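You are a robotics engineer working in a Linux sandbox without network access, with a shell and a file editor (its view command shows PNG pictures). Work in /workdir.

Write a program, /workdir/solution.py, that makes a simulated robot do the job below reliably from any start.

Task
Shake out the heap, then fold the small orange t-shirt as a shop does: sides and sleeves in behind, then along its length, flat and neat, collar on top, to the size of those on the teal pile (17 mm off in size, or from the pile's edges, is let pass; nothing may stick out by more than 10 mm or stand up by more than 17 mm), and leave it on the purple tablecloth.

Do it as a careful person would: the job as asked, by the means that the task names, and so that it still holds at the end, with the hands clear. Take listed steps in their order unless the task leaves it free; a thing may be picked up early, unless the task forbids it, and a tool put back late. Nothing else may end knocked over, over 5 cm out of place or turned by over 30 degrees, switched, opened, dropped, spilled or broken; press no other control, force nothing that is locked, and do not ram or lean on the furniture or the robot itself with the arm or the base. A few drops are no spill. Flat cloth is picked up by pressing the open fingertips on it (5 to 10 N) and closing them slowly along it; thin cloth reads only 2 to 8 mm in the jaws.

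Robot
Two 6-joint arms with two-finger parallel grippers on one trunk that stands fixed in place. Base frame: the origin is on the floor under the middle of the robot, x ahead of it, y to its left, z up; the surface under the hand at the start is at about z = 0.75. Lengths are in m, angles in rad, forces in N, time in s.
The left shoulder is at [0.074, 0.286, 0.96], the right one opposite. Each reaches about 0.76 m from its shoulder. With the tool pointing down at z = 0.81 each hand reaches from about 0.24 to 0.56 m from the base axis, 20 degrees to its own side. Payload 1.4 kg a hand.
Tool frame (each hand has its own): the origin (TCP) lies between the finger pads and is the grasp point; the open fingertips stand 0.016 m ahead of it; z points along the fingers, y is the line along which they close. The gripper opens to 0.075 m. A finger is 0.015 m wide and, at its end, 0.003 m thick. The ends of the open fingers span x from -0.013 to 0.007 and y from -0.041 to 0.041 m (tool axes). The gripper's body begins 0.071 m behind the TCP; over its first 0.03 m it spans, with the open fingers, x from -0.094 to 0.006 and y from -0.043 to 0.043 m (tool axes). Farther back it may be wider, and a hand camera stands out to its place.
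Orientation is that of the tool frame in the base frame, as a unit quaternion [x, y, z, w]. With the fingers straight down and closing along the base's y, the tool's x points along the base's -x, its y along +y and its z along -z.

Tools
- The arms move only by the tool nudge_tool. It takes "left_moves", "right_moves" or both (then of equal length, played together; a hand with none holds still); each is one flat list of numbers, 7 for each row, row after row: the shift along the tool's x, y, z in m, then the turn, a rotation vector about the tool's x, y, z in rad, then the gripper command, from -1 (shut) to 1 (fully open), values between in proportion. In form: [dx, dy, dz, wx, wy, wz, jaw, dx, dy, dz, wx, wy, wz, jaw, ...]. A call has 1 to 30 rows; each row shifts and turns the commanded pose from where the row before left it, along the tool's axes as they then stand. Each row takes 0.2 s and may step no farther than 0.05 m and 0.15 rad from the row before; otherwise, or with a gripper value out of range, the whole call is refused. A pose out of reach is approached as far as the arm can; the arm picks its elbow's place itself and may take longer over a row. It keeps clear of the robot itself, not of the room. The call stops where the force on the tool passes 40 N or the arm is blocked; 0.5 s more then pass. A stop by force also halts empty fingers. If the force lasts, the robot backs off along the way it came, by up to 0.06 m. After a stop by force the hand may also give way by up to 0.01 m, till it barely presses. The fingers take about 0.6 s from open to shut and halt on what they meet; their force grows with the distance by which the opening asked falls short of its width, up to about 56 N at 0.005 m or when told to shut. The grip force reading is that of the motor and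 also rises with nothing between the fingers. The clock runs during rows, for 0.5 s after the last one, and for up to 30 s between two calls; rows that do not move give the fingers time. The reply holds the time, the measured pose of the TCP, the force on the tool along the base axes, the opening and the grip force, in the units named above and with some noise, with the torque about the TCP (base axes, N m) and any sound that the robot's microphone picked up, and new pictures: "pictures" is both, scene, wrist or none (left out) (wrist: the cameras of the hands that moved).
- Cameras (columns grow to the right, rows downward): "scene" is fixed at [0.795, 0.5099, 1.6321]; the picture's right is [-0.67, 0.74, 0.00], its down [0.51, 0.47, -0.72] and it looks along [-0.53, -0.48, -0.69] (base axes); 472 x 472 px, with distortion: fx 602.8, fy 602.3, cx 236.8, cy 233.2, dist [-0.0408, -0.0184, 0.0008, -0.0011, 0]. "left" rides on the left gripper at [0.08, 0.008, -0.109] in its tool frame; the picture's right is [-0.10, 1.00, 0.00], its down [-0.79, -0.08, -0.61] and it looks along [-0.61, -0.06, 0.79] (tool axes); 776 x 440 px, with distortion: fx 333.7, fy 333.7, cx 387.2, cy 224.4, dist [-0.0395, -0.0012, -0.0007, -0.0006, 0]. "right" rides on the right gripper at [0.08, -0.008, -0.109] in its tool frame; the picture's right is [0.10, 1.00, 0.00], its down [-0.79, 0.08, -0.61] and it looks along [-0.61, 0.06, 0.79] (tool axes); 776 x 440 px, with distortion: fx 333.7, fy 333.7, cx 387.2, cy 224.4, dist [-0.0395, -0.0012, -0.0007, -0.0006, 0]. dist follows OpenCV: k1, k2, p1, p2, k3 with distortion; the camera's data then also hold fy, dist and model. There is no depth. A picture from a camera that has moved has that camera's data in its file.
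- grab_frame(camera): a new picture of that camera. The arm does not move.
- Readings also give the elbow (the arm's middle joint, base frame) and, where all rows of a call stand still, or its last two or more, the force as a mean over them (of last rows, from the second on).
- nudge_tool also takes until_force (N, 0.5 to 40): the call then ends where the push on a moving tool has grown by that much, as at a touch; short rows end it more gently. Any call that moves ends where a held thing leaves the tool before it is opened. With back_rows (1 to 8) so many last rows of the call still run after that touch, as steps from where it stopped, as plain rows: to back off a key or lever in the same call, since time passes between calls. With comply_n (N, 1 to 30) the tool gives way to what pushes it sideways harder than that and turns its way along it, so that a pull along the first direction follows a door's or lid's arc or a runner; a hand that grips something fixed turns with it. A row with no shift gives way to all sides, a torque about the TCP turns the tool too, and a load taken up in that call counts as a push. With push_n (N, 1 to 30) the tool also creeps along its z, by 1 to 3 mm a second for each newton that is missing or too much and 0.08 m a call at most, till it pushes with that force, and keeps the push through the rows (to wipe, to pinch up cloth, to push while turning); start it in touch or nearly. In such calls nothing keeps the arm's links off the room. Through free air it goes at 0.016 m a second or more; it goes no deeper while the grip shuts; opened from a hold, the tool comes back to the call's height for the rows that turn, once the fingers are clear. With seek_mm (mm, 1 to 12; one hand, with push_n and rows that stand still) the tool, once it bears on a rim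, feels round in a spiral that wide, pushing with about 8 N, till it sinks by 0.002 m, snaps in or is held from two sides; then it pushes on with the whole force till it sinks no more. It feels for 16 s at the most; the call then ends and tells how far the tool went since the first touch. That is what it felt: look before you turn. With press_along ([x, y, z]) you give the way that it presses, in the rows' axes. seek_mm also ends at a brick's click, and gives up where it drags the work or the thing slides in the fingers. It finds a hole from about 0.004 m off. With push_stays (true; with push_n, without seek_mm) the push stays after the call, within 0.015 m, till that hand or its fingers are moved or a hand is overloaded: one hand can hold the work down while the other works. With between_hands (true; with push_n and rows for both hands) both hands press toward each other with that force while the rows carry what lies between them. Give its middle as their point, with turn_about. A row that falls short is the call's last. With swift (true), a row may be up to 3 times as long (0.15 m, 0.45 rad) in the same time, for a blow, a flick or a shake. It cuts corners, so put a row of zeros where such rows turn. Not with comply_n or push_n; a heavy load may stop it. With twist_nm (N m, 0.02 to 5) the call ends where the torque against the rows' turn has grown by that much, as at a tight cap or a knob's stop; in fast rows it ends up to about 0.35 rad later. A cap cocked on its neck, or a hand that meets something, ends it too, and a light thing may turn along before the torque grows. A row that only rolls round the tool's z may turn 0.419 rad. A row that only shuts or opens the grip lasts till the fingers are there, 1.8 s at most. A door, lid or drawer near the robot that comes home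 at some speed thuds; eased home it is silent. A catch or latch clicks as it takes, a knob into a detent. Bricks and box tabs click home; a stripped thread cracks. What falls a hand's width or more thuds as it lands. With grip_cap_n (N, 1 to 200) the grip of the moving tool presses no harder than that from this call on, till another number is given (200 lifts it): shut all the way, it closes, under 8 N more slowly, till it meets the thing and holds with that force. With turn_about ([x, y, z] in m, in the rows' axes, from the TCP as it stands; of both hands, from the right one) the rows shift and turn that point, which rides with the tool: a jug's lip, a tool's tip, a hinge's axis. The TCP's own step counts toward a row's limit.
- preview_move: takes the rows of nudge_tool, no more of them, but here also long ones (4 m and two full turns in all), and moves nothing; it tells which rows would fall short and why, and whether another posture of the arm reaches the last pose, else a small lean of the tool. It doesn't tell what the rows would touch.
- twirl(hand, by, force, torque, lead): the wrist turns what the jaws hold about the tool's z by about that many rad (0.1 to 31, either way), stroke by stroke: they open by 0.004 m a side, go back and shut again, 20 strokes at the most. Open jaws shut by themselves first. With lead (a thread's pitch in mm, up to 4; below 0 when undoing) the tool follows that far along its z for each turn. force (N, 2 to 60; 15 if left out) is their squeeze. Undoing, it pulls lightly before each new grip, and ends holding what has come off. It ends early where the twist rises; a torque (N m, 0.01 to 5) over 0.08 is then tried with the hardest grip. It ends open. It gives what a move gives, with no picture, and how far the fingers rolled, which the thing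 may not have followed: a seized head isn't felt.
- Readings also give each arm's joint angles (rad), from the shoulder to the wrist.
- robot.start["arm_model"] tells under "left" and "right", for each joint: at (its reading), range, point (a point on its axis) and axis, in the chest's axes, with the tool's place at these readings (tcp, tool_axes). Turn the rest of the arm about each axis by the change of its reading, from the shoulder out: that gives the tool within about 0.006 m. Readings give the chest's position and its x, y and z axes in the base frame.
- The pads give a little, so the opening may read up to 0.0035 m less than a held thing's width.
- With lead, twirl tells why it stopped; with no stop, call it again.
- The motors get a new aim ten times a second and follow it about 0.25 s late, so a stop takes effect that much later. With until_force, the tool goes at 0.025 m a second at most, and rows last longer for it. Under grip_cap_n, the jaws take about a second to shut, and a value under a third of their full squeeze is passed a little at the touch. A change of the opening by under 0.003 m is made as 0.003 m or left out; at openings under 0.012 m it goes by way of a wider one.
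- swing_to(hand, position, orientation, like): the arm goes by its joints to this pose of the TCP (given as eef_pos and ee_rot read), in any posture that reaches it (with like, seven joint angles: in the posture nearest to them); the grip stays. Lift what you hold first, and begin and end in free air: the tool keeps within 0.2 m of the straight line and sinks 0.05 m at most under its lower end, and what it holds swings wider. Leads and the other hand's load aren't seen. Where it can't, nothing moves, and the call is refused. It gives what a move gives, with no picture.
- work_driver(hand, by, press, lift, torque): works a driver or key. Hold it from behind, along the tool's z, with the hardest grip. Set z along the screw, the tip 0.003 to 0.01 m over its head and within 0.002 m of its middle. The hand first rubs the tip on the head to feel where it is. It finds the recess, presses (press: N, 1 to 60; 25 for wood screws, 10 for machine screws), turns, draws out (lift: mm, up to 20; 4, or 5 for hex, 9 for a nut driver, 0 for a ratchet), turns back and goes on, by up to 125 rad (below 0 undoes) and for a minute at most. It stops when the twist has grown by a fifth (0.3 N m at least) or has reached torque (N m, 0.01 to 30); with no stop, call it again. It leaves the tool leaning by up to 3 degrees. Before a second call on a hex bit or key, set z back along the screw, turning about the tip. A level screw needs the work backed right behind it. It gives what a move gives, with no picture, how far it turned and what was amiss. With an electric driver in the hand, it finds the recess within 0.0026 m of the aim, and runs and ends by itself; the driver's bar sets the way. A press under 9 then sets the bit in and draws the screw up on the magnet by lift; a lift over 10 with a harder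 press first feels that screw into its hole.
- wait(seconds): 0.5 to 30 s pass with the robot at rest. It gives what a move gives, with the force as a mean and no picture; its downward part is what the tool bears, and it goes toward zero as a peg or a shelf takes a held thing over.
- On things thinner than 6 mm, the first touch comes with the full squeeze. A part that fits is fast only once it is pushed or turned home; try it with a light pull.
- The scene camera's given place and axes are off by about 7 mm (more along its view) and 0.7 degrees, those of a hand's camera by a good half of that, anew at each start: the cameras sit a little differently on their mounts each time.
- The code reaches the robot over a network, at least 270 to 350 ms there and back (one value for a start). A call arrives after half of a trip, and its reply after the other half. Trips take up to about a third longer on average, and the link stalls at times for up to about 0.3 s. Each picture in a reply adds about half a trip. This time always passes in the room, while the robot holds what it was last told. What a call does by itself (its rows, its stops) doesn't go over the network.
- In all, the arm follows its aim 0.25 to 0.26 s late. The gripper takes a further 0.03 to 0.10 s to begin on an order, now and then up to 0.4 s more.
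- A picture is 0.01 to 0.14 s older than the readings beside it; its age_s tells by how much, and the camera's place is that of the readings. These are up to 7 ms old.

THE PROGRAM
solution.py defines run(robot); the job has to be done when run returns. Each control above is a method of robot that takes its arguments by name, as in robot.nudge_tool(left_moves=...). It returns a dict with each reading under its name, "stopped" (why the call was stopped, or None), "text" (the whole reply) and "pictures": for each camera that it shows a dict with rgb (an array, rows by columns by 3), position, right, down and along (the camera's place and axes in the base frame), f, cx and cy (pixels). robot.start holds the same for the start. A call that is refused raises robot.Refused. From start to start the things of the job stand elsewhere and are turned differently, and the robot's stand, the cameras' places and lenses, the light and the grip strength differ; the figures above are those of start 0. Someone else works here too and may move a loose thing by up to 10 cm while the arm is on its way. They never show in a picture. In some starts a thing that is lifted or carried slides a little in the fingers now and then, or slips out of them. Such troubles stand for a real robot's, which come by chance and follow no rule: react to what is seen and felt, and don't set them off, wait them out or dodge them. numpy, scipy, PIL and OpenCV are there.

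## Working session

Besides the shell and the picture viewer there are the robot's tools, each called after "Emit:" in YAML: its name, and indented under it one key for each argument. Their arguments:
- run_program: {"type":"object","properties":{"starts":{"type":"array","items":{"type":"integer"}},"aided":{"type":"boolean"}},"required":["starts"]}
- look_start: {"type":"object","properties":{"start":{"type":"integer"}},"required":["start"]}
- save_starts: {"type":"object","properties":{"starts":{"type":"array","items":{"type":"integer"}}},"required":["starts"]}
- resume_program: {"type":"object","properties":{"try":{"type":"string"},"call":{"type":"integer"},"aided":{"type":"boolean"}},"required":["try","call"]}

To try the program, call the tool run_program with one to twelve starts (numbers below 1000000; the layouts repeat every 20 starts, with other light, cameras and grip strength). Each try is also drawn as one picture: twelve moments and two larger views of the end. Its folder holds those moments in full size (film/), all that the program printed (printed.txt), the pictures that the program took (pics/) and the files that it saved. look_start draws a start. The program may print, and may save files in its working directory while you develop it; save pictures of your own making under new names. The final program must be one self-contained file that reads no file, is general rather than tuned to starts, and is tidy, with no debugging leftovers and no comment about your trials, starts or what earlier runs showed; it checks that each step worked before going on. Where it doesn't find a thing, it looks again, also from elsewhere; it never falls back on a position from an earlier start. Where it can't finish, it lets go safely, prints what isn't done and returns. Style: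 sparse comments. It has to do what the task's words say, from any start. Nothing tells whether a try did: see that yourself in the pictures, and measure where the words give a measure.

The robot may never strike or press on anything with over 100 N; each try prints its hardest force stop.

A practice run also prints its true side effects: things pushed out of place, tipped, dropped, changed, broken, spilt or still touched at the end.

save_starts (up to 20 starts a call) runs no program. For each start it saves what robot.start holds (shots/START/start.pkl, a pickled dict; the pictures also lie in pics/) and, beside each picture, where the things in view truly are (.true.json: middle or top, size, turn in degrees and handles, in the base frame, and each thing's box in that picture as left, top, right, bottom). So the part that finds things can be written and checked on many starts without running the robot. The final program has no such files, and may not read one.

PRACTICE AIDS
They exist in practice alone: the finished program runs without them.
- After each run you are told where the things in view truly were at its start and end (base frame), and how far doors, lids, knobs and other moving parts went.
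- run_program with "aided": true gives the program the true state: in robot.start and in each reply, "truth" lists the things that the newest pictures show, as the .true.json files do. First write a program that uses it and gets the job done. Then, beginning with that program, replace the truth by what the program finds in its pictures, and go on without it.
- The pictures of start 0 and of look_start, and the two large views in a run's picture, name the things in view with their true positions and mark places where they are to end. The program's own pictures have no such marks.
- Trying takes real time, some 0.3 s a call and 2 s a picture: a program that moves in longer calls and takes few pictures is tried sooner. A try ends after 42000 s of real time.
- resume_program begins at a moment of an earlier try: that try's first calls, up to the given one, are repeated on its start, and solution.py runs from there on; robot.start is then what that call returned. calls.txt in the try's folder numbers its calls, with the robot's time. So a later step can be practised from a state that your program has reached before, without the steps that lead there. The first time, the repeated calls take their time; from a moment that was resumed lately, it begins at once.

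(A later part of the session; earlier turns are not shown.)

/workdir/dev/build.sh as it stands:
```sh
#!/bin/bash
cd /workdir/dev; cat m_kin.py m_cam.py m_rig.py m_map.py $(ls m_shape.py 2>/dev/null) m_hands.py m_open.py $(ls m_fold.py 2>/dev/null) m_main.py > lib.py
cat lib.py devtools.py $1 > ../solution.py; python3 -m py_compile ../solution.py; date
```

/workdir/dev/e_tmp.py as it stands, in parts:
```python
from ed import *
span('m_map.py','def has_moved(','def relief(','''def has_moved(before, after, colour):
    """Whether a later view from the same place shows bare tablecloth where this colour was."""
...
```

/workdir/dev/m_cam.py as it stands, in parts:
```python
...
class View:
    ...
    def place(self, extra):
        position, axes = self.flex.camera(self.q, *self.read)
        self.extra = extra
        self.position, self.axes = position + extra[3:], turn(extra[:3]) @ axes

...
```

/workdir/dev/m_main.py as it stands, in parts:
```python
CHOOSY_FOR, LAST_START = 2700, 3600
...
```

```bash
cd /workdir; sed -n 480,950p solution.py
```

```text
    def follow(self, tracks, step, jaws=None, **options):
        """Thins out finely sampled poses to rows of at most the given step and runs them."""
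        limit = np.array([step, 0.42 if options.get("swift") else 0.14])
        paths = {h: [self.aim[h]] for h in tracks}

        def stride(i):
            return np.max([distance(track[i], paths[h][-1]) / limit for h, track in tracks.items()])

        count = len(next(iter(tracks.values())))
        for i in range(count):
            if i == count - 1 or stride(i + 1) > 1:
                parts = max(1, int(np.ceil(stride(i))))
                for hand, track in tracks.items():
                    paths[hand] += [between(paths[hand][-1], track[i], (k + 1) / parts) for k in range(parts)]
        jaws = {**self.jaw, **(jaws or {})}
        self.play({h: [(*pose, jaws[h]) for pose in path[1:]] for h, path in paths.items()}, **options)

    def move(self, ways, step=0.048, jaws=None, **options):
        """Straight lines through each hand's waypoints (position, wished rotation), in step with each other."""
        ways = {h: [self.aim[h]] + [(p, self.reachable(h, p, rot)) for p, rot in way] for h, way in ways.items()}
        tracks = {h: [] for h in ways}
        for k in range(1, len(next(iter(ways.values())))):
            span = max(np.dot(distance(way[k - 1], way[k]), [1, 0.3]) for way in ways.values())
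            for hand, way in ways.items():
                for p, rot in self.blend(hand, way[k - 1], way[k], np.linspace(0, 1, 2 + int(8 * span / step))[1:]):
                    tracks[hand].append((p, rot if self.can(hand, p, rot, 0.02) else self.reachable(hand, p, rot)))
        self.follow(tracks, step, jaws, **options)

    def swing(self, postures, jaws=None):
        """Goes by the joints, never lower than the way's lower end; one arm goes first where they would meet."""
        tracks = {h: [self.aim[h]] * 120 for h in HANDS}
        for hand, goal in postures.items():
            arm = self.arms[hand]
            track = [arm.chain(q)[:2] for q in np.linspace(arm.solve(*self.aim[hand])[0], goal, 120)]
            floor = min(track[0][0][2], track[-1][0][2])
            track = [(at(p, max(p[2], floor)), rot) for p, rot in track]
            tracks[hand] = [(p + max(0, 0.016 - body_gap(p, rot)) * np.array([1, 0, 1]), rot) for p, rot in track]
        best, widest = tracks, -np.inf
        for lead in (0, 50, -50, 120, -120)[:4 * len(postures) - 3]:
            timed = {h: track[:1] * max(0, -SIDE[h] * lead) + track + track[-1:] * max(0, SIDE[h] * lead)
                     for h, track in tracks.items()}
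            gap = min(gap_between(*(self.balls(h, *track[i]) for h, track in timed.items()))
                      for i in range(10, 115 + abs(lead), 5))
            if gap > widest + 0.003:
                best, widest = timed, gap
            if widest > 0.03:
                break
        self.follow({h: best[h][1:] for h in postures}, 0.048, jaws)


def is_orange(rgb):
    r, g, b = np.moveaxis(blur(rgb, 0.6) + 3, -1, 0)
    core = (r > 1.75 * b) & (g > 1.05 * b) & (r > 1.2 * g)
    return (r > 1.3 * b) & (cv2.dilate(core.astype(np.uint8), np.ones((5, 5))) > 0)


def is_teal(rgb):
    r, g, b = np.moveaxis(blur(rgb, 0.6) + 3, -1, 0)
    return (g > 1.2 * r) & (b > 1.1 * r) & (g > 0.78 * b) & (b > 0.7 * g)


def survey(views, height=0.006, colour=is_orange):
    """The cells that some view shows in this colour, and those that some view shows as bare tablecloth."""
    seen, bare = np.zeros((2, *GRID.shape[:2]), bool)
    for view in views:
        cloth = colour(view.rgb)
        purple = (cv2.dilate(is_purple(view.rgb).astype(np.uint8), np.ones((7, 7))) > 0) & ~cloth
        seen |= top_down(view, cloth * view.free, height) > 0.5
        bare |= top_down(view, purple * view.free, height) > 0.5
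    return seen, bare


def hull(mask):
    canvas = np.zeros(mask.shape, np.uint8)
    if mask.any():
        cv2.fillConvexPoly(canvas, cv2.convexHull(np.argwhere(mask)[:, ::-1]), 1)
    return canvas > 0


def opened(mask, radius):
    return cv2.morphologyEx(mask.astype(np.uint8), cv2.MORPH_OPEN, disc(radius)) > 0


def footprint(seen, bare):
    labels, count = ndimage.label(opened(seen & ~bare, 0.002))
    sizes = np.bincount(labels[grown(hull(bare), -0.02)], minlength=count + 2)[1:]
    if sizes.max() * CELL ** 2 < 0.001:
        raise Setback("no cloth of the colour sought is in view")
    return ndimage.binary_fill_holes(labels == 1 + sizes.argmax())


def has_moved(before, after, colour):
    """Whether a later view from the same place shows bare tablecloth where this colour was."""
    vacated = survey([before], 0.02, colour)[0] & survey([after], 0.02, colour)[1]
    return opened(vacated, 0.004).sum() * CELL ** 2 > 0.0005


def relief(views, mask, colour=is_orange):
    """The cloth's height in each cell: the level at which the views agree on its weave."""
    box = ndimage.find_objects(grown(mask, 0.016).astype(int))[0]
    xy, levels = cv2.resize(GRID[box], None, fx=2, fy=2), np.arange(0, 0.072, 0.002)
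    images = [np.dstack([v.grey, v.free, ndimage.binary_fill_holes(colour(v.rgb) | (v.free == 0))]) for v in views]
    costs = []
    for level in levels:
        points = np.dstack([xy, np.full(xy.shape[:2], TABLE + level)])
        total = squares = count = outside = 0
        for view, image in zip(views, images):
            grey, free, cloth = np.moveaxis(view.sample(image, points), -1, 0)
            valid = free * (cloth > 0.99)
            weave = (grey - blur(grey * valid, 6) / (blur(valid, 6) + 1e-4)) * valid
            weave /= np.sqrt(blur(weave ** 2, 6) / (blur(valid, 6) + 1e-3)) + 0.002
            total, squares = total + weave, squares + weave ** 2
            count, outside = count + valid, outside + free * (1 - cloth)
        agreement = blur(total ** 2 - squares, 6) / (blur(count * (count - 1), 6) + 2)
        cost = cv2.resize(0.15 * outside - agreement, None, fx=0.5, fy=0.5, interpolation=cv2.INTER_AREA)
        costs.append(mask[box] * cost)
    steps, smoothed = np.minimum(60 * np.abs(levels[:, None] - levels), 2)[..., None], 0
    for axis, way in itertools.product((1, 2), (1, -1)):
        path = np.moveaxis(np.array(costs), axis, 0)[::way]
        for i in range(1, len(path)):
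            path[i] += (path[i - 1] + steps).min(axis=1) - path[i - 1].min(axis=0)
        smoothed = smoothed + np.moveaxis(path[::way], 0, axis)
    heights = np.zeros(mask.shape)
    heights[box] = ndimage.median_filter(levels[smoothed.argmin(axis=0)] * mask[box], 5)
    return heights


def rectangle(points):
    """Middle, axes and size (shorter side first) of the smallest rectangle around the points."""
    centre, size, angle = cv2.minAreaRect(np.float32(points))
    order = np.argsort(size)
    return np.array(centre), turn(np.radians(angle) * UP)[:2, :2].T[order], np.array(size)[order] + CELL / 2


def pile_size(views):
    """Width and length of the teal shirts; the upper one shows their sides and far end, the lower one the near end."""
    mask = footprint(*survey(views, 0.02, is_teal))
    top = np.median(relief(views, mask, is_teal)[grown(mask, -0.03)])
    upper, lower = (footprint(*survey(views, height, is_teal)) for height in (top - 0.007, 0.01))
    _, axes, size = rectangle(outline(upper))
    return np.array([size[0], np.ptp(outline(upper & lower) @ axes[1]) + CELL / 2])


class Corner:
    """A tip of the outline, the way it points, and the share of cloth around it."""

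    def __init__(self, tip, outward, fullness=0.5, bite=0.017, skew=0.0):
        self.tip, self.outward, self.fullness = tip, outward, fullness
        self.grip, self.yaw = tip - bite * outward, heading(outward) + skew


def corners(mask):
    edge = outline(mask)
    shares = [cv2.filter2D(mask.astype(np.float32), -1, disc(r) / disc(r).sum()) for r in (0.016, 0.036)]
    fullness = np.mean([lookup(share, edge) for share in shares], axis=0)
    cloth, found = GRID[mask], []
    for i in np.argsort(fullness):
        if fullness[i] < 0.46 and all(np.linalg.norm(edge[i] - c.tip) > 0.035 for c in found):
            near = cloth[np.linalg.norm(cloth - edge[i], axis=1) < 0.036]
            found.append(Corner(edge[i], unit(edge[i] - near.mean(axis=0)), fullness[i]))
    return found


class Sight:
    """What a set of views shows: the shirt's footprint, its tips, and the room beside other things."""

    def __init__(self, views):
        self.views = views
        seen, bare = survey(views)
        self.mask = footprint(seen, bare)
        self.tips, self.middle, self.border = corners(self.mask), middle(self.mask), outline(self.mask)
        others = ~(seen | bare | self.mask) & (GRID[..., 0] > 0.3)
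        self.room = CELL * ndimage.distance_transform_edt(~opened(others, 0.012))
        self.off_cloth = np.mean(~hull(bare)[self.mask])
        self.printed = np.sum(grown(self.mask, -0.02) & ~seen) * CELL ** 2 > 0.0006


def local_shift(mask, view, point):
    """How far the cloth around a point lies from where the mask has it, and how well it then agrees."""
    seen, bare = survey([view])
    i, j = np.round(cell_of(point)).astype(int) + 50
    patch = np.pad(seen.astype(np.float32) - bare, 50)[i - 22:i + 23, j - 22:j + 23] * disc(0.044)
    around = np.pad(2 * mask.astype(np.float32) - 1, 50)[i - 32:i + 33, j - 32:j + 33]
    shifts = CELL * (10 - np.moveaxis(np.indices((21, 21)), 0, -1))
    agreement = cv2.matchTemplate(around, patch, cv2.TM_CCORR) / max(np.abs(patch).sum(), 400)
    scores = agreement - np.linalg.norm(shifts, axis=2)
    return shifts.reshape(-1, 2)[scores.argmax()], scores.max() * (np.sum(patch > 0) > 100)


# Half of a child's t-shirt, from the hem to the collar, measured from the middle of the neck.
HALF = np.array([[0.155, -0.42], [0.159, -0.181], [0.195, -0.19], [0.25, -0.105], [0.2, -0.069], [0.135, -0.038],
                 [0.061, -0.003], [0.052, 0.008], [0.028, -0.004]])
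HEM, SLEEVE = HALF[0], HALF[3]
HALF_BACK = np.array([[0, -0.4], [0.135, -0.4], [0.135, -0.06], [0.09, -0.06], [0.09, -0.21], [0, -0.21]])


def dense(polygon, step=0.006):
    return np.concatenate([np.linspace(a, b, 1 + int(np.linalg.norm(b - a) / step), endpoint=False)
                           for a, b in zip(polygon, np.roll(polygon, -1, axis=0))])


PATTERN = dense(np.r_[HALF, HALF[::-1] * [-1, 1]])
FULL_AREA = cv2.contourArea(np.float32(PATTERN / CELL))


def on_hem(offset):
    return np.array([offset, HEM[1]])


def on_shoulder(offset):
    return np.array([offset, np.interp(abs(offset), *HALF[6:2:-1].T)])


def filled(polygons):
    canvas = np.zeros(GRID.shape[:2], np.uint8)
    for polygon in polygons:
        cv2.fillPoly(canvas, [np.round(16 * cell_of(polygon)[:, ::-1]).astype(np.int32)], 1, shift=4)
    return canvas.view(bool)


def depth_in(mask):
    return CELL * blur(ndimage.distance_transform_edt(mask) - ndimage.distance_transform_edt(~mask) + 0.5 - mask, 1)


class Lie:
    """The pattern as it lies on the table: (x, y, angle), and (angle, offset) of one crease if it is doubled over."""

    def __init__(self, shape, values, mask=None):
        self.shape, self.values = shape, np.array(values, float)
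        self.axes = turn(values[2] * UP)[:2, :2].T
        self.creased = len(values) > 3
        self.normal, self.offset = (turn(values[3] * UP)[:2, 0], values[4]) if self.creased else (np.zeros(2), 1)
        if mask is not None:
            own = self.silhouette()
            self.match = np.count_nonzero(own & mask) / np.count_nonzero(own | mask)

    def beyond(self, points):
        return (points @ self.normal - self.offset)[..., None]

    def place(self, points):
        points = np.asarray(points, float)
        return self.values[:2] + (points - 2 * np.maximum(self.beyond(points), 0) * self.normal) @ self.axes

    def silhouette(self):
        limits = (np.maximum, np.minimum)[:1 + self.creased]
        return filled([self.place(self.shape - limit(self.beyond(self.shape), 0) * self.normal) for limit in limits])

    def refined(self, mask):
        steps = np.diag([0.015, 0.015, 0.08, 0.08, 0.015][:len(self.values)])
        options = {"initial_simplex": [self.values, *(self.values + steps)], "xatol": 5e-4, "fatol": 5e-4}
        best = minimize(lambda v: -Lie(self.shape, v, mask).match, self.values, method="Nelder-Mead", options=options)
        return Lie(self.shape, best.x, mask)

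    def around(self, point, radius, mask):
        """The lie shifted and turned so that its outline fits best near this point of the pattern."""
        depth = depth_in(mask)
        outer = lookup(grown(self.silhouette(), -0.006), self.place(self.shape)) < 0.5
        near, pivot = self.shape[outer & (np.linalg.norm(self.shape - point, axis=1) < radius)], self.place(point)

        def moved(change):
            origin = pivot + change[:2] + turn(10 * change[2] * UP)[:2, :2] @ (self.values[:2] - pivot)
            return Lie(self.shape, [*origin, self.values[2] + 10 * change[2], *self.values[3:]])

        return moved(least_squares(lambda c: np.r_[lookup(depth, moved(c).place(near)), 0.15 * c], np.zeros(3),
                                   loss="soft_l1", f_scale=0.003, x_scale=0.01).x)

    def doubled(self, point, slack):
        facing = point - 2 * self.beyond(point) * self.normal
        inside = cv2.pointPolygonTest(self.shape.astype(np.float32), tuple(facing), True)
        return np.linalg.norm(facing - point) > slack and inside > -0.025

    def way(self, point, direction):
        return unit(self.place(point) - self.place(point - 0.005 * np.asarray(direction)))

    def free_edge(self, point, outward, border):
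        """The spot of the outline that is this point of the pattern's edge, if no other layer lies there."""
        outward, offsets = self.way(point, outward), border - self.place(point)
        near = offsets[(np.abs(offsets @ across(outward)) < CELL) & (np.abs(offsets @ outward) < 0.035)]
        if self.doubled(point, 0.02) or not len(near):
            return None
        return Corner(self.place(point) + np.max(near @ outward) * outward, outward)

    def free_corner(self, point, tips):
        """The tip of the outline that is this corner of the pattern, if no other layer lies there."""
        if self.doubled(point, 0.09):
            return None
        near = [c for c in tips if np.linalg.norm(c.tip - self.place(point)) < 0.055]
        return min(near, key=lambda c: np.linalg.norm(c.tip - self.place(point)) + 0.15 * c.fullness, default=None)


def fit_lie(mask, shape=PATTERN, crease=(), angles=np.radians(range(0, 360, 15))):
    centre = middle(Lie(shape, [0.5, 0.1, 0, *crease]).silhouette()) - [0.5, 0.1]
    tries = [Lie(shape, [*(middle(mask) - turn(a * UP)[:2, :2] @ centre), a, *crease], mask) for a in angles]
    return max((lie.refined(mask) for lie in sorted(tries, key=lambda lie: -lie.match)[:2]), key=lambda lie: lie.match)


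def recognise(mask):
    lies = [fit_lie(mask)]
    for a, b in ((SLEEVE, SLEEVE), (HEM, SLEEVE), (SLEEVE, HEM)):
        normal = unit(across(a - b * [-1, 1]))
        lies.append(fit_lie(mask, crease=(heading(normal), normal @ a)))
    lies += [fit_lie(mask, crease=(angle, offset)) for angle in (0, np.pi) for offset in (0.1, 0.17)]
    return max(lies, key=lambda lie: lie.match - 0.04 * lie.creased)


def edge_between(border, a, b, band=0.025):
    """The two points moved sideways onto the straight line that fits the outline between them."""
    along, length = unit(b - a), np.linalg.norm(b - a)
    t, off = ((border - a) @ np.array([along, across(along)]).T).T
    near = (t > 0.01) & (t < length - 0.01) & (np.abs(off) < band)
    if near.sum() < 0.3 * length / CELL:
        raise Setback("an edge of the shirt is not where it should be")
    share, off = t[near] / length, off[near]
    ends = least_squares(lambda e: e[0] + (e[1] - e[0]) * share - off, [np.median(off)] * 2,
                         loss="soft_l1", f_scale=0.001).x
    return np.array([a, b]) + np.outer(ends, across(along))


OVERVIEW = {"left": np.array([-0.24, 0.17, 0.91, 1.36, 0.55, 1.92]),
            "right": np.array([-0.77, -0.18, 1.91, 1.35, 0.6, 1.91])}
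STATIONS = [((0.42, 0.22, 1.2), -0.9, 0.2), ((0.56, 0.1, 1.0), -0.2, 0.3), ((0.46, 0.2, 0.98), -1.5, -0.1),
            ((0.3, 0.16, 0.98), -0.6, -0.1), ((0.36, 0.1, 0.97), 0.2, -0.2), ((0.42, 0.12, 0.97), 0.7, -0.1)]
TOUCH = TABLE + TIP
OPENING = 0.044
GRIP_STYLES = sorted((np.sin(skew) ** 2 + 0.05 * (abs(skew) > 1.6) + lean ** 2, skew, lean)
                     for skew in np.radians(range(-180, 180, 10))
                     for lean in np.radians([0, 10, 20, 27, 33, 38, -10, -20]))


class Hands:
    """Looking, pinching, stretching and letting go."""

    def __init__(self, robot):
        self.rig = Rig(robot)
        self.holding = set()
        self.taken = {}
        self.sight = None

    def tour(self, higher=0.0):
        """Views of the whole table from many postures."""
        views = self.look()
        for (x, y, z), yaw, lean in STATIONS:
            self.go({h: (np.array([x, SIDE[h] * (y + 0.06) - 0.06, z + higher]), grip_frame(SIDE[h] * yaw, lean))
                     for h in HANDS})
            views += [self.rig.view(h) for h in HANDS]
        return views

    def confirmed(self, views):
        """The views of a tour, taken anew if a shirt was moved during it."""
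        for _ in range(3):
            pairs = zip(views, self.look())
            if not any(has_moved(*pair, colour) for pair in pairs for colour in (is_orange, is_teal)):
                break
            views = self.tour()
        return views

    def search(self, find, views):
        try:
            return find(views)
        except Setback:
            return find(self.tour(0.04))

    def calibrate(self):
        rig = self.rig
        for higher in (0, 0.03, 0.06):
            try:
                views = self.tour(higher)
            except Setback:
                continue
            if calibrate(views, rig.flex) > 0.6:
                break
            rig.flex = {h: Flex(rig.arms[h]) for h in HANDS}
        else:
            raise Setback("the hands' cameras do not agree on the tablecloth")
        weaves = [weave_of(view) for view in views]
        rig.weave = np.float32(sum(weaves) / np.maximum(np.count_nonzero(weaves, axis=0), 1))
        for hand, arm in rig.arms.items():
            arm.limits = arm.limits + rig.flex[hand].values[:6, None]
        rig.take_readings(HANDS)
        return views

    def go(self, poses, jaws=None):
        rig = self.rig
        rig.swing({h: rig.arms[h].solve(p, rig.reachable(h, p, rot))[0] for h, (p, rot) in poses.items()}, jaws)

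    def look(self, hands=HANDS):
        self.rig.swing({h: OVERVIEW[h] for h in hands}, dict.fromkeys(hands, -1.0))
        return [self.rig.view(h) for h in hands]

    def look_closely(self, centre, reach=0.15):
        centre, views = np.clip(centre, [0.31, -0.25], [0.4, 0.15]), []
        for ahead in (-0.04, 0.09):
            self.go({h: (at(centre + [ahead, SIDE[h] * reach], 1.02), grip_frame(-SIDE[h] * np.pi / 2, 0.05))
                     for h in HANDS}, dict.fromkeys(HANDS, -1.0))
            views += [self.rig.view(h) for h in HANDS]
        return views

    def options(self, hand, corner, later):
        """The best ways to set the fingers on a corner: cost, and the poses there, above it and later on."""
        rig, p, found = self.rig, at(corner.grip, TOUCH), []
        if lookup(self.sight.room, p)[0] < 0.035:
            return []
        for cost, skew, lean in GRIP_STYLES:
            rot = grip_frame(corner.yaw + skew, lean)
            poses = [(p, rot), (p + 0.08 * UP, rot)]
            if len(found) < 30 and all(rig.can(hand, *pose, 0.08) for pose in poses):
                wished = poses + (later(hand, p, rot) if later else [])
                try:
                    poses = [(q, rig.reachable(hand, q, r)) for q, r in wished]
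                except Setback:
                    continue
                strain = max(turn_of(a[1].T @ b[1]) ** 2 @ [1, 0.5, 2] for a, b in zip(poses, wished))
                found.append((cost + strain, poses))
        return found

    def plan_grips(self, targets, later=None):
        rig = self.rig
        options = [[(cost, poses[0], np.array([rig.balls(h, *pose) for pose in poses]))
                    for cost, poses in self.options(h, corner, later)] for h, corner in targets.items()]
        options += [[(0, None, rig.balls(h, *rig.aim[h]))] for h in self.holding]
        best = np.inf, None
        for choice in itertools.product(*options):
            costs, poses, balls = zip(*choice)
            gap = gap_between(*balls) if len(balls) == 2 else 1
            cost = sum(costs) + 25 * max(0, 0.04 - gap)
            if gap > 0.017 and cost < best[0]:
                best = cost, dict(zip(targets, poses))
        return best

    def take(self, targets, later=None, heaped=False, opening=OPENING):
        poses = self.plan_grips(targets, later)[1]
        if poses is None:
            raise Setback("the shirt is out of reach")
        hover = 0.12 if heaped else 0.08
        self.go({h: (p + hover * UP, rot) for h, (p, rot) in poses.items()}, dict.fromkeys(poses, jaw_for(opening)))
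        for hand, (p, rot) in poses.items():
            view = self.rig.view(hand)
            shift, agreement = local_shift(self.sight.mask, view, targets[hand].tip)
            if heaped:
                agreement = 1 - lookup(survey([view])[1], p)[0]
            if agreement < 0.65:
                raise Setback("the shirt is no longer where it was seen")
            if len(self.sight.views) <= 2:
                poses[hand] = p + at(shift, 0), rot
        self.taken.update(poses)
        self.holding |= set(poses)
        self.touch(poses, 6)
        self.pinch(poses)

    def touch(self, poses, force):
        rig = self.rig
        rig.move({h: [(p + 0.03 * UP, rot), (p + 0.002 * UP, rot)] for h, (p, rot) in poses.items()}, 0.025)
        rig.play({h: [(*rig.aim[h], rig.jaw[h])] * 4 for h in poses}, push_n=force)

    def close(self, hands, **options):
        rig = self.rig
        paths = {h: [(*rig.aim[h], jaw_for(w)) for w in np.linspace(rig.width(h), 0, 6)[1:]] for h in hands}
        rig.play(paths, **options)

    def pinch(self, hands):
        try:
            self.close(hands, push_n=6)
        except Setback:
            self.close(hands, push_n=5)

    def lift(self, shifts):
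        self.rig.move({h: [(self.taken[h][0] + shift, self.taken[h][1])] for h, shift in shifts.items()}, 0.02)
        self.rig.take_readings(shifts)
        self.check_hold()

    def check_hold(self):
```

```bash
cd /workdir; sed -n 950,1413p solution.py
```

```text
    def check_hold(self):
        for hand in self.holding:
            if self.rig.width(hand) < 0.0007:
                raise Setback(f"the {hand} hand has lost the cloth")

    def carry(self, ways, step=0.048):
        self.rig.move(ways, step)
        self.check_hold()

    def shake(self, depth):
        aims = {h: self.rig.aim[h] for h in self.holding}
        self.rig.play({h: [(p - d * UP, rot, -1.0) for d in [depth, 0] * 3] for h, (p, rot) in aims.items()},
                      swift=True)
        self.check_hold()

    def span(self):
        return np.linalg.norm(self.rig.pose("left")[0] - self.rig.pose("right")[0])

    def stretch(self):
        """Draws the hands apart until the cloth holds them back; returns the length of cloth between them."""
        rig = self.rig
        line = unit(rig.aim["left"][0] - rig.aim["right"][0])
        slack = np.linalg.norm(rig.aim["left"][0] - rig.aim["right"][0]) - self.span()
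        while self.span() < 0.53:
            self.carry({h: [(rig.aim[h][0] + SIDE[h] * 0.018 * line, rig.aim[h][1])] for h in HANDS})
            lag = np.linalg.norm(rig.aim["left"][0] - rig.aim["right"][0]) - self.span() - min(slack, 0.004)
            if lag > 0.012:
                break
        return self.span() - 0.035

    def rise(self, hands):
        rig, ways = self.rig, {}
        for hand in hands:
            p, rot = rig.aim[hand]
            ways[hand] = [(at(p + [0, 0.03 * SIDE[hand], 0], np.clip(TOUCH + 0.15, p[2], p[2] + 0.08)), rot)]
        rig.move(ways, 0.02)

    def let_go(self, ways=None, opening=OPENING):
        rig = self.rig
        if self.holding:
            rig.play({h: [(*rig.aim[h], jaw_for(opening))] for h in self.holding})
            if ways:
                rig.move(ways, 0.02)
            else:
                self.rise(self.holding)
            rig.take_readings(self.holding)
            self.holding = set()

    def put_down(self):
        """Lowers whatever still hangs from the hands onto the middle of the table, and opens them."""
        aims = {h: self.rig.aim[h] for h in self.holding}
        try:
            if any(p[2] > TOUCH + 0.1 for p, _ in aims.values()):
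                shift = np.array([0.34, -0.08, 0]) - np.mean([p for p, _ in aims.values()], axis=0)
                ways = {h: [(at(p + shift, z), rot) for z in (p[2], TOUCH + 0.06)] for h, (p, rot) in aims.items()}
                self.rig.move(ways, 0.03)
        finally:
            self.let_go()

    def withdraw(self):
        """Lets go and takes the hands away from the table; tells whether that worked."""
        for _ in range(3):
            try:
                self.put_down()
                self.rig.swing(OVERVIEW)
                return True
            except Setback:
                continue
        return False


WIDE_ENDS = np.array([[0.245, 0.03], [0.28, -0.43]])
YAW_RANGE = {"left": (-1.8, 1.0), "right": (-1.6, 1.6)}
SLEEVE_END, SHOULDER_END, TO_HEM = np.array([0.235, -0.35]), np.array([0.245, -0.235]), np.array([0.0, 1.0])
LAST_OPENING = 4800


def easiest(choices):
    effort, *choice = min(choices, key=lambda c: c[0], default=(np.inf,))
    return choice if effort < np.inf else None


class Opener(Hands):
    """Gets the shirt from a heap to lying on its face, collar to the right, the near side folded in."""

    def __init__(self, robot):
        super().__init__(robot)
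        self.tried = []
        self.width = None

    def facing_out(self, hand, xy, z):
        return at(xy, z), grip_frame(heading(np.subtract(xy[:2], self.rig.arms[hand].base)))

    def pick_up(self, targets, later=None, heaped=False):
        self.tried += [c.tip for c in targets.values()]
        self.take(targets, later, heaped)
        self.lift(dict.fromkeys(targets, 0.04 * UP))
        self.tried = []

    def effort(self, targets):
        """How awkward these grips are; those that have just failed count for more."""
        failures = max(sum(np.linalg.norm(c.tip - tip) < 0.025 for tip in self.tried) for c in targets.values())
        return self.plan_grips(targets)[0] + 3 * failures if failures < 2 else np.inf

    def first_corner(self, preferred):
        """The hand and the corner to lift the shirt by: a sharp one that lies far out."""
        choice = easiest((c.fullness - np.linalg.norm(c.tip - self.sight.middle) - 0.3 * (c in preferred)
                          + 0.03 * self.effort({h: c}) + 0.1 * (h == "left"), h, c)
                         for c in self.sight.tips[:8] for h in HANDS)
        if not choice:
            self.tried = []
            raise Setback("no corner of the shirt can be gripped")
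        return choice

    def shake_out(self, preferred):
        """Shakes the shirt from one corner, takes the end that hung lowest as well, and spreads it between the two."""
        hand, corner = self.first_corner(preferred)
        other = OTHER[hand]
        self.rig.swing({other: np.r_[-1.0, OVERVIEW[other][1:]]})
        self.pick_up({hand: corner}, heaped=True)
        top, end = {"left": ((0.44, -0.14), (0.31, 0.2)), "right": ((0.38, 0.06), (0.33, -0.33))}[hand]
        halfway = (self.rig.aim[hand][0][:2] + top) / 2
        self.carry({hand: [self.facing_out(hand, halfway, 1.08), self.facing_out(hand, top, 1.3)]})
        self.shake(0.08)
        self.carry({hand: [self.facing_out(hand, top, 1.26), (at(end, 0.88), grip_frame(SIDE[hand] * 0.9))]}, 0.04)
        self.sight, along = Sight(self.look([other])), unit(np.subtract(top, end))
        tails = sorted(self.sight.tips, key=lambda c: 0.25 * c.fullness - (c.tip - end) @ along)[:3]
        tail = next((c for c in tails if self.effort({other: c}) < np.inf), None)
        if tail is None:
            raise Setback("the shirt's other end is out of reach")
        self.pick_up({other: tail})
        self.spread()

    def untwisted(self):
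        """The hands' rotations once the cloth between them runs from right to left."""
        turned = wrap(np.pi / 2 - heading(self.rig.aim["left"][0] - self.rig.aim["right"][0]))
        return {h: grip_frame(np.clip(yaw_of(self.rig.aim[h][1]) + turned, *YAW_RANGE[h])) for h in HANDS}

    def spread(self):
        centre, line, rots = WIDE_ENDS.mean(axis=0), unit(WIDE_ENDS[0] - WIDE_ENDS[1]), self.untwisted()
        half = min(self.span(), 0.43) / 2 * line
        self.carry({h: [(at(centre + [0.12, 0] + SIDE[h] * half, 1.05), rots[h])] for h in HANDS})
        span = self.stretch()
        self.lay({h: centre + SIDE[h] * span / 2 * line for h in HANDS}, rots, 0.33)

    def lay(self, ends, rots, depth, dragged=False):
        """Shakes the hanging shirt, swings it forward and draws it back over the table."""
        rig = self.rig
        rots = {h: rig.reachable(h, at(ends[h], TOUCH), rots[h]) for h in HANDS}
        forward, top = unit(across(ends["right"] - ends["left"])), depth + 0.04
        offsets = np.array([at(ends[h], TOUCH + top) - rig.arms[h].points[1] for h in HANDS])
        far = max(d for d in np.arange(0.2, depth + 0.13, 0.01)
                  if np.linalg.norm(offsets + at(d * forward, 0), axis=1).max() < 0.72)
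        raised = {h: rig.reachable(h, at(ends[h] + far * forward, TOUCH + top), rots[h]) for h in HANDS}

        def through(*stations):
            return {h: [(at(ends[h] + ahead * forward, TOUCH + height), rot[h]) for ahead, height, rot in stations]
                    for h in HANDS}

        self.carry(through((0.15, 0.2, rots), (far - 0.17, top + 0.04, raised)))
        self.shake(0.07)
        if dragged:
            self.carry(through((far - 0.03, top, raised), (far, depth - 0.015, raised)), 0.035)
            self.carry(through((far - 0.1, depth - 0.13, rots), (depth - 0.12, depth - 0.165, rots), (0.06, 0.04, rots),
                               (0, 0.008, rots)))
        else:
            self.carry(through((far, top, raised), (0.07, 0.04, rots), (0, 0.008, rots)))
        self.let_go(through((0, 0.088, rots)), 0.03)

    def lay_lengthwise(self, targets, points):
        """Hangs the shirt from a shoulder and the hem, and lays it on its other face."""
        span = np.linalg.norm(points[0] - points[1]) - 0.026
        right = SHOULDER_END if abs(points[0][0]) < 0.13 else SLEEVE_END
        ends = {"left": right + span * TO_HEM, "right": right}
        square = unit(targets["left"].tip - targets["right"].tip) @ TO_HEM > 0.9
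        self.pick_up(targets, lambda hand, _, rot: [(at(ends[hand], TOUCH), rot)] if square else [])
        self.lay(ends, self.untwisted(), 0.255 + abs(points[0][0]), square)

    def lengthwise_grips(self, lie, shoulder_offset, hem_offset):
        """Pairs of a shoulder and the hem below it: effort, grips, and their points in the pattern."""
        sight = self.sight
        for side in (1, -1):
            top, hem = on_shoulder(side * shoulder_offset), on_hem(side * hem_offset)
            high = lie.around(on_shoulder(top[0] - 0.06 * side), 0.14, sight.mask).free_edge(top, (0, 1), sight.border)
            low = lie.around(HEM * [side, 1], 0.09, sight.mask).free_edge(hem, (0, -1), sight.border)
            if hem_offset > 0.13 and (not low or lie.beyond(hem) > -0.04):
                hem = HEM * [side, 1]
                low = lie.free_corner(hem, sight.tips)
            if high and low and across(high.tip - low.tip) @ (low.tip - sight.middle) > 0:
                targets = {"left": low, "right": high}
                yield self.effort(targets), targets, (top, hem)

    def diagonal_grips(self, lie):
        tips = self.sight.tips
        for side in (1, -1):
            targets = {"left": lie.free_corner(HEM * [side, 1], tips),
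                       "right": lie.free_corner(SLEEVE * [-side, 1], tips)}
            if all(targets.values()) and abs(lie.beyond(HEM * [side, 1])) > 0.06:
                yield self.effort(targets), targets

    def side_line(self, lie, offset):
        return lie.values[:2] + np.array([[offset, HEM[1]], [offset, -0.03]]) @ lie.axes

    def near_edge(self, lie):
        return edge_between(self.sight.border, *self.side_line(lie, np.sign(lie.normal[0]) * self.width / 2), 0.04)

    def flaw(self, lie):
        """How far the first side's fold is from its place, and the rest from smooth; up to 1 is neat."""
        sight, far, edge = self.sight, [-np.sign(lie.normal[0]), 1], self.near_edge(lie)
        outward = unit(across(edge[1] - edge[0]))
        neck = (lie.around(np.zeros(2), 0.11, sight.mask).values[:2] - edge[0]) @ outward
        side = (edge_between(sight.border, *lie.place(HALF[:2] * far), 0.03) - edge[0]) @ outward
        heights = relief(sight.views, sight.mask)[filled([lie.place(HALF_BACK * far)])]
        ridge = np.percentile(heights, 95) - np.percentile(heights, 20)
        return max(abs(neck - self.width / 2) / 0.012, np.abs(side - neck - 0.161).max() / 0.02, ridge / 0.017)

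    def neatly_creased(self, lie, patience):
        """The lie as a closer look shows it, if the shirt is on its face with its near side well folded in."""
        if abs(lie.normal[0]) < 0.98 or lie.match < 0.92 or self.sight.printed:
            return None
        self.sight = Sight(self.sight.views + self.look_closely(self.sight.middle, 0.18))
        lie = lie.refined(self.sight.mask)
        return lie if self.flaw(lie) < patience else None

    def lay_again(self, lie, patience, may_turn):
        """Lays a recognised shirt down in the most useful way that its free corners allow, and names that way."""
        lies_open = self.sight.printed and self.sight.mask.sum() / FULL_AREA > 1 - 0.125 * patience
        folding = lies_open and easiest(self.lengthwise_grips(lie, self.width / 2 + 0.016, self.width / 2 + 0.009))
        if folding:
            self.lay_lengthwise(*folding)
            return "creased"
        turning = may_turn and easiest(self.lengthwise_grips(lie, 0.165, 0.14))
        if turning:
            self.lay_lengthwise(*turning)
            return "turned"
        diagonal = may_turn and easiest(self.diagonal_grips(lie))
        if diagonal:
            self.pick_up(*diagonal)
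            self.spread()
            return "spread"
        return None

    def open_out(self, views):
        last, lays = None, np.inf
        for patience in np.clip(np.linspace(0.5, 2.3, 30), 1, 1.6):
            if self.rig.clock() > LAST_OPENING:
                break
            try:
                self.put_down()
                self.sight = self.search(Sight, views or self.look())
                lie = recognise(self.sight.mask)
                ready = last == "creased" and self.neatly_creased(lie, patience)
                if ready:
                    return ready
                last = lays < np.inf and lie.match > 0.84 and self.lay_again(lie, patience, lays < 5)
                lays += 1
                if not last:
                    if len(self.sight.views) <= 2:
                        self.sight = Sight(self.sight.views + self.look_closely(self.sight.middle))
                    sleeves = [lie.free_corner(SLEEVE * [side, 1], self.sight.tips) for side in (1, -1)]
                    self.shake_out(sleeves if lie.match > 0.78 else [])
                    lays = 0
            except Setback:
                last = None
            views = None
        raise Setback("the shirt would not lie open")


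# By this much the outline of the thick, soft packet looks larger than that of a shirt on the pile.
BULGE = np.array([0.008, 0.003])


class Packet:
    """Measures of the folded shirt, whose collar points to the left."""

    def __init__(self, sight):
        self.centre, axes, size = rectangle(sight.border)
        order = np.argsort(np.abs(axes[:, 1]))
        self.axes, self.size = axes[order] * np.sign(np.diag(axes[order]))[:, None], size[order]
        self.printed, self.off_cloth = sight.printed, sight.off_cloth
        self.fill = sight.mask.sum() * CELL ** 2 / size.prod()
        self.heights = ndimage.grey_opening(relief(sight.views, sight.mask) * grown(sight.mask, -0.004), 4)
        self.level = np.median(self.heights[sight.mask])
        self.stands_up = self.heights.max() - min(self.level, 0.021)
        u, v = ((sight.border - self.centre) @ self.axes.T).T
        sides = [(way * u)[(way * u > 0) & (np.abs(v) < 0.36 * self.size[1])] for way in (1, -1)]
        crease = -v[(v < 0) & (np.abs(u) < 0.4 * self.size[0])]
        self.sticks_out = max(self.size[[0, 0, 1]] / 2 - [np.median(edge) for edge in (*sides, crease)])
        self.crease = self.centre - self.size[1] / 2 * self.axes[1]
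        neck = self.crease + (self.size[1] - 0.011) * self.axes[1]
        lie = Lie(PATTERN, [*neck, heading(self.axes[0])]).around(np.zeros(2), 0.08, sight.mask)
        collar = lie.place(PATTERN[np.linalg.norm(PATTERN, axis=1) < 0.08])
        self.collar_miss = np.sqrt(np.mean(lookup(depth_in(sight.mask), collar) ** 2))

    def __str__(self):
        measures = 1000 * np.r_[self.size, self.sticks_out, self.stands_up]
        return "{:.0f} x {:.0f} mm, sticking out by {:.0f} mm and standing up by {:.0f} mm".format(*measures)

    def faults(self, pile, slack):
        """What is wrong with it; the limits go from neat (slack 0) to what is just let pass (slack 1)."""
        wide, long = np.abs(self.size - BULGE - pile)
        checks = [("its width is off", wide, 0.01, 0.017),
                  ("its length is off", long, 0.008, 0.017),
                  ("an edge sticks out", self.sticks_out, 0.0075, 0.01),
                  ("a part stands up", self.stands_up, 0.0125, 0.017),
                  ("its corners are not square", 1 - self.fill, 0.13, 0.16),
                  ("its collar is not flat on top", self.collar_miss if self.printed else 1, 0.004, 0.006),
                  ("it is not wholly on the tablecloth", self.off_cloth, 0.005, 0.02)]
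        return [fault for fault, value, neat, limit in checks if value > neat + slack * (limit - neat)]

    def humps(self, height):
        heights, found = blur(self.heights, 1) + self.heights, []
        while heights.max() > 2 * height and len(found) < 8:
            found.append(GRID[np.unravel_index(heights.argmax(), heights.shape)])
            heights[np.linalg.norm(GRID - found[-1], axis=2) < 0.028] = 0
        return found


class Folder(Opener):
    """Folds the shirt that lies on its face, its collar to the right."""

    def look_over(self, centre, reach=0.15):
        close = self.look_closely(centre, reach)
        self.sight = Sight(self.look() + close)

    def find_strip(self, lie):
        self.look_over(lie.place([0, -0.21]), 0.18)
        shape = np.c_[np.clip(PATTERN[:, 0], -self.width / 2, self.width / 2), PATTERN[:, 1]]
        lie = fit_lie(self.sight.mask, shape, angles=lie.values[2] + np.linspace(-0.6, 0.6, 9))
        if lie.match < 0.9:
            raise Setback("the sides did not stay folded in")
        return lie

    def fold_over(self, targets, line, offsets, height, rest, tilt):
        """Carries the corners to their mirror images in the line, each shifted by its offset."""
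        normal = unit(across(line[1] - line[0]))
        way = normal * np.sign((line[0] - targets["left"].grip) @ normal)

        def arc(hand, p, rot):
            whole = 2 * (line[0] - p[:2]) @ way * way + offsets[hand]
            travel = np.linalg.norm(whole)
            rise = np.clip(0.4 * travel, 0.03, height)
            run, poses = min(rise, 0.3 * travel), []
            for ahead, z, share in ((0.008, 0.02, 0), (run, rise, 0.1), (travel / 2, rise, 0.5),
                                    (travel - 0.7 * run, rise, 0.9), (travel, rest, 1),
                                    (travel + 0.038, rest + 0.003, 1), (travel + 0.038, rest + 0.08, 0.3)):
                tilted = turn(at(across(way), 0) * tilt.get(hand, 0) * share) @ rot
                z += 0.014 * abs(tilted[2, 1])
                poses.append((at(p[:2] + ahead * unit(whole), TOUCH + z) + (rot - tilted)[:, 2] * TIP, tilted))
            return poses

        self.take(targets, arc, opening=0.029)
        ways = {h: arc(h, *self.taken[h]) for h in HANDS}
        self.lift({h: ways[h][0][0] - self.taken[h][0] for h in HANDS})
        self.carry({h: ways[h][1:-2] for h in HANDS}, 0.02)
        self.rig.settle({h: ways[h][-3][0] for h in HANDS}, 0.003)
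        self.let_go({h: ways[h][-2:] for h in HANDS}, 0.028)

    def fold_side(self, lie):
        near, edge, to_collar = np.sign(lie.normal[0]), self.near_edge(lie), lie.axes[1]
        outward = -near * lie.axes[0]
        hem = lie.free_edge(HEM * [-near, 1] + [0, 0.018], (-near, 0), self.sight.border)
        cuff = lie.free_corner(SLEEVE * [-near, 1], self.sight.tips)
        if not hem or not cuff:
            raise Setback("a corner of the shirt is hidden")
        targets = {"left": Corner(hem.tip, outward, bite=0.01, skew=-np.pi / 2),
                   "right": Corner(cuff.tip - 0.006 * to_collar, outward, bite=0.014, skew=-np.pi / 2)}
        droop = (lie.around(np.zeros(2), 0.11, self.sight.mask).values[:2] - cuff.tip) @ to_collar
        offsets = {"left": 0.004 * outward, "right": 0.015 * outward + np.clip(droop - 0.089, 0, 0.02) * to_collar}
        self.fold_over(targets, edge + self.width * outward, offsets, 0.08, 0.024, {"right": 0.9})

    def fold_length(self, lie, length):
        """Lays the collar's half over the hem's; returns the middle of the packet."""
        border, targets = self.sight.border, {}
        edges = [edge_between(border, *self.side_line(lie, side * self.width / 2)) for side in (1, -1)]
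        edges.sort(key=lambda edge: edge[0, 0])
        along = unit(sum(e[1] - e[0] for e in edges))
        for hand, skew, edge, other in zip(HANDS, (0.2, 2.45), edges, edges[::-1]):
            for inside in np.arange(0.01, 0.04, 0.006):
                lane = border[np.abs((border - edge[1]) @ unit(other[1] - edge[1]) - inside) < 0.003]
                targets[hand] = Corner(lane[np.argmax(lane @ along)], along, bite=0.0125, skew=skew)
                if targets[hand].grip[0] > 0.242:
                    break
        line = np.array([e[1] + (np.max(border @ along) - length - e[1] @ along) * along for e in edges])
        self.fold_over(targets, line, dict.fromkeys(HANDS, 0.04 * along), 0.06, 0.038, {})
        return line.mean(axis=0) - length / 2 * along

    def inspect(self, centre):
        self.look_over(centre)
        return Packet(self.sight)

    def trace(self, way, rot, opening):
        """Takes the left hand's fingertips through these spots (place, height) on the packet."""
        self.go({"left": (at(way[0][0], TOUCH + 0.07), rot)}, {"left": jaw_for(opening)})
        self.rig.take_readings(["left"])
        try:
            self.rig.move({"left": [(at(p, TOUCH + z), rot) for p, z in way]}, 0.015)
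        except Setback:
            self.rise(["left"])

    def pat(self, packet, points, opening):
        way = [(p, z) for p in points for z in (0.05, 0.008, -0.004, 0.05)]
        self.trace(way, grip_frame(heading(-packet.axes[1])), opening)

    def stroke(self, packet):
        """Brushes a turned-back collar forward, just clear of the top layer, which would be dragged along."""
        height = np.clip(packet.level + 0.004, 0.029, 0.035)
        way = [(packet.crease + [lane, along] @ packet.axes, z) for lane in (0, 0.03, -0.03)
               for along, z in ((0.085, 0.07), (0.095, height), (0.25, height), (0.26, 0.07))]
        self.trace(way, grip_frame(heading(-packet.axes[1]), -0.26), 0.075)

    def flatten(self, packet, length):
        self.pat(packet, [packet.crease + [s, 0.025] @ packet.axes for s in (-0.013, 0.013, -0.04, 0.04)], 0.075)
        packet = self.inspect(packet.centre)
        for may_stroke in (True, False, True, False, False):
            humps = packet.humps(0.027)
            if may_stroke and humps and (packet.size[1] < length - 0.004 or packet.collar_miss > 0.0036):
                self.stroke(packet)
            elif humps and packet.stands_up > 0.0105:
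                self.pat(packet, humps, 0.018)
            else:
                break
            packet = self.inspect(packet.centre)
        return packet

    def fold(self, pile, views):
        self.width = pile[0] - 0.006
        lie = self.open_out(views)
        self.fold_side(lie)
        centre = self.fold_length(self.find_strip(lie), pile[1])
        return self.flatten(self.inspect(centre), pile[1])


CHOOSY_FOR, LAST_START = 2700, 3600


def fold_neatly(folder):
    """Folds the shirt, and starts over while the result is not neat; returns what is wrong in the end."""
    views = folder.confirmed(folder.calibrate())
    pile = folder.search(pile_size, views)
    for _ in range(12):
        try:
            packet = folder.fold(pile, views)
            wrong = packet.faults(pile, slack=min(1, folder.rig.clock() / CHOOSY_FOR) ** 2)
            print(f"Folded to {packet}; those on the pile are {1000 * pile[0]:.0f} x {1000 * pile[1]:.0f} mm.")
        except Setback as setback:
            wrong = [f"it is not folded, because {setback}"]
        if not wrong or folder.rig.clock() > LAST_START:
            break
        views = None
    return wrong


def run(robot):
    folder = Folder(robot)
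    try:
        wrong = fold_neatly(folder)
    except Setback as setback:
        wrong = [f"it is not folded, because {setback}"]
    finally:
        clear = folder.withdraw()
    if not clear:
        wrong.append("the hands are not clear of it")
    print("The shirt is not done: " + "; ".join(wrong) if wrong else "The shirt is folded.")
```

```bash
cd /workdir/dev; mkdir -p old27; cp m_*.py old27/
python3 - <<'PY'
def sub(f,a,b):
    s=open(f).read(); assert s.count(a)==1,(f,a,s.count(a)); open(f,'w').write(s.replace(a,b))
sub('m_cam.py',"        self.extra = extra\n","")
sub('m_map.py',"        self.tip, self.outward, self.fullness = tip, outward, fullness\n","        self.tip, self.fullness = tip, fullness\n        self.outward = outward  # DEV\n")
sub('m_main.py',"CHOOSY_FOR, LAST_START = 2700, 3600\n","CHOOSY_FOR, LAST_START = 2700, 3600  # seconds\n")
sub('m_open.py',"LAST_OPENING = 4800\n","LAST_OPENING = 4800  # seconds\n")
PY
grep -n "\.extra\|\.outward" *.py | grep -v "^lib\|^final\|^old" | head; ./final.sh; grep -n "\.extra\|\.outward" ../solution.py; cat t1.py | head -60
```

```text
devtools.py:41:        for c in cs: cv2.line(im, px(c.tip), px(c.tip + 0.025 * c.outward), col)
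m_hands.py:124:            note("  hover", hand, p[:2], shift, round(agreement, 2), "yaw", round(np.degrees(heading(-rot[:, 0]))), "out", round(np.degrees(heading(targets[hand].outward))), "lean", round(np.degrees(np.arcsin(-rot[2, 0]))))  # DEV
m_map.py:101:        self.outward = outward  # DEV
t_c7.py:7:    print(k,round(s,2),round(time.time()-t0),'extra',(np.std([v.extra for v in vs],axis=0)*1000).round(1),'dq',*[round(abs(rig.flex[h].values[:6]-old[h][:6]).max(),3) for h in HANDS])
t_c8.py:9:            E.setdefault((f.split('_')[-1][:-4],i),[]).append(v.extra)
undefined set() unused ['__str__']
attrs never read set()
bc9579653122eb374a27f18b739e9f6f  ../solution.py
1412 ../solution.py
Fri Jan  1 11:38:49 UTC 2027
from fake import *
from lib import *
import time,sys,os
np.set_printoptions(suppress=True,precision=3)
src=open(os.environ.get('E','e10.py')).read(); draw=lambda *a,**k:None; note=lib.note=print; lib.snap=save_cal=draw
class S: shirt=dict(lies_open=0,neck=[0,0,1],top_z=0,corners=np.random.rand(4,3))
SPY=lib.SPY=[S]; exec(src); options(int(sys.argv[1])); OPT.update(eval('dict(%s)'%sys.argv[2])); options=lib.options=lib.save_cal=draw
lib.calibrate=lambda *a:1; lib.register=draw; lib.local_shift=lambda *a:(np.zeros(2),1); pile_size=lib.pile_size=lambda v:np.array([0.192,0.231])
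lib.relief=lambda v,m:m*(0.022+0.02*np.exp(-np.sum((GRID-[0.26,0.15])**2,2)/0.0006))
tri=lambda *p:filled([np.array(p)])
clip=lambda a,b:np.c_[np.clip(PATTERN[:,0],a,b),PATTERN[:,1]]
L=Lie(PATTERN,[0.33,-0.27,np.pi,0,0.097]).silhouette(); W=Lie(PATTERN,[0.41,-0.42,np.pi+0.08,-0.08,0.18]).silhouette()
M=[tri([0.33,0.24],[0.3,0.08],[0.44,0.1]),tri([0.3,-0.2],[0.4,-0.2],[0.38,0.12]),Lie(PATTERN,[0.14,-0.215,np.pi/2+0.08,np.pi/2,-0.115]).silhouette(),np.load('diag.npy'),W.copy(),W,L,L,
 Lie(clip(-0.093,0.093),[0.328,-0.27,np.pi]).silhouette()]+[tri([0.235,-0.05],[0.42,-0.05],[0.425,0.18],[0.235,0.18])]*9
lib.survey=lambda *a:np.zeros((2,400,540),bool)
class Sight:
    def __init__(s,views):
        s.views=views; s.mask=M.pop(0); s.tips,s.middle,s.border=corners(s.mask),middle(s.mask),outline(s.mask); s.off_cloth=0; s.room=np.ones(s.mask.shape); s.printed=s.mask is W or len(M)<9
lib.Sight=Sight
Folder.stretch=lambda s:0.47
body(Fake(verbose=len(sys.argv)>3),0)
print(time.process_time())
```

```bash
cd /workdir; md5sum solution.py; python3 -c "import solution; print('ok')"; rm -rf __pycache__; cp solution.py dev/solution_027.py; ls runs | tail -3
```

```text
bc9579653122eb374a27f18b739e9f6f  solution.py
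ok
026_start47
026_start49
026_start54
```

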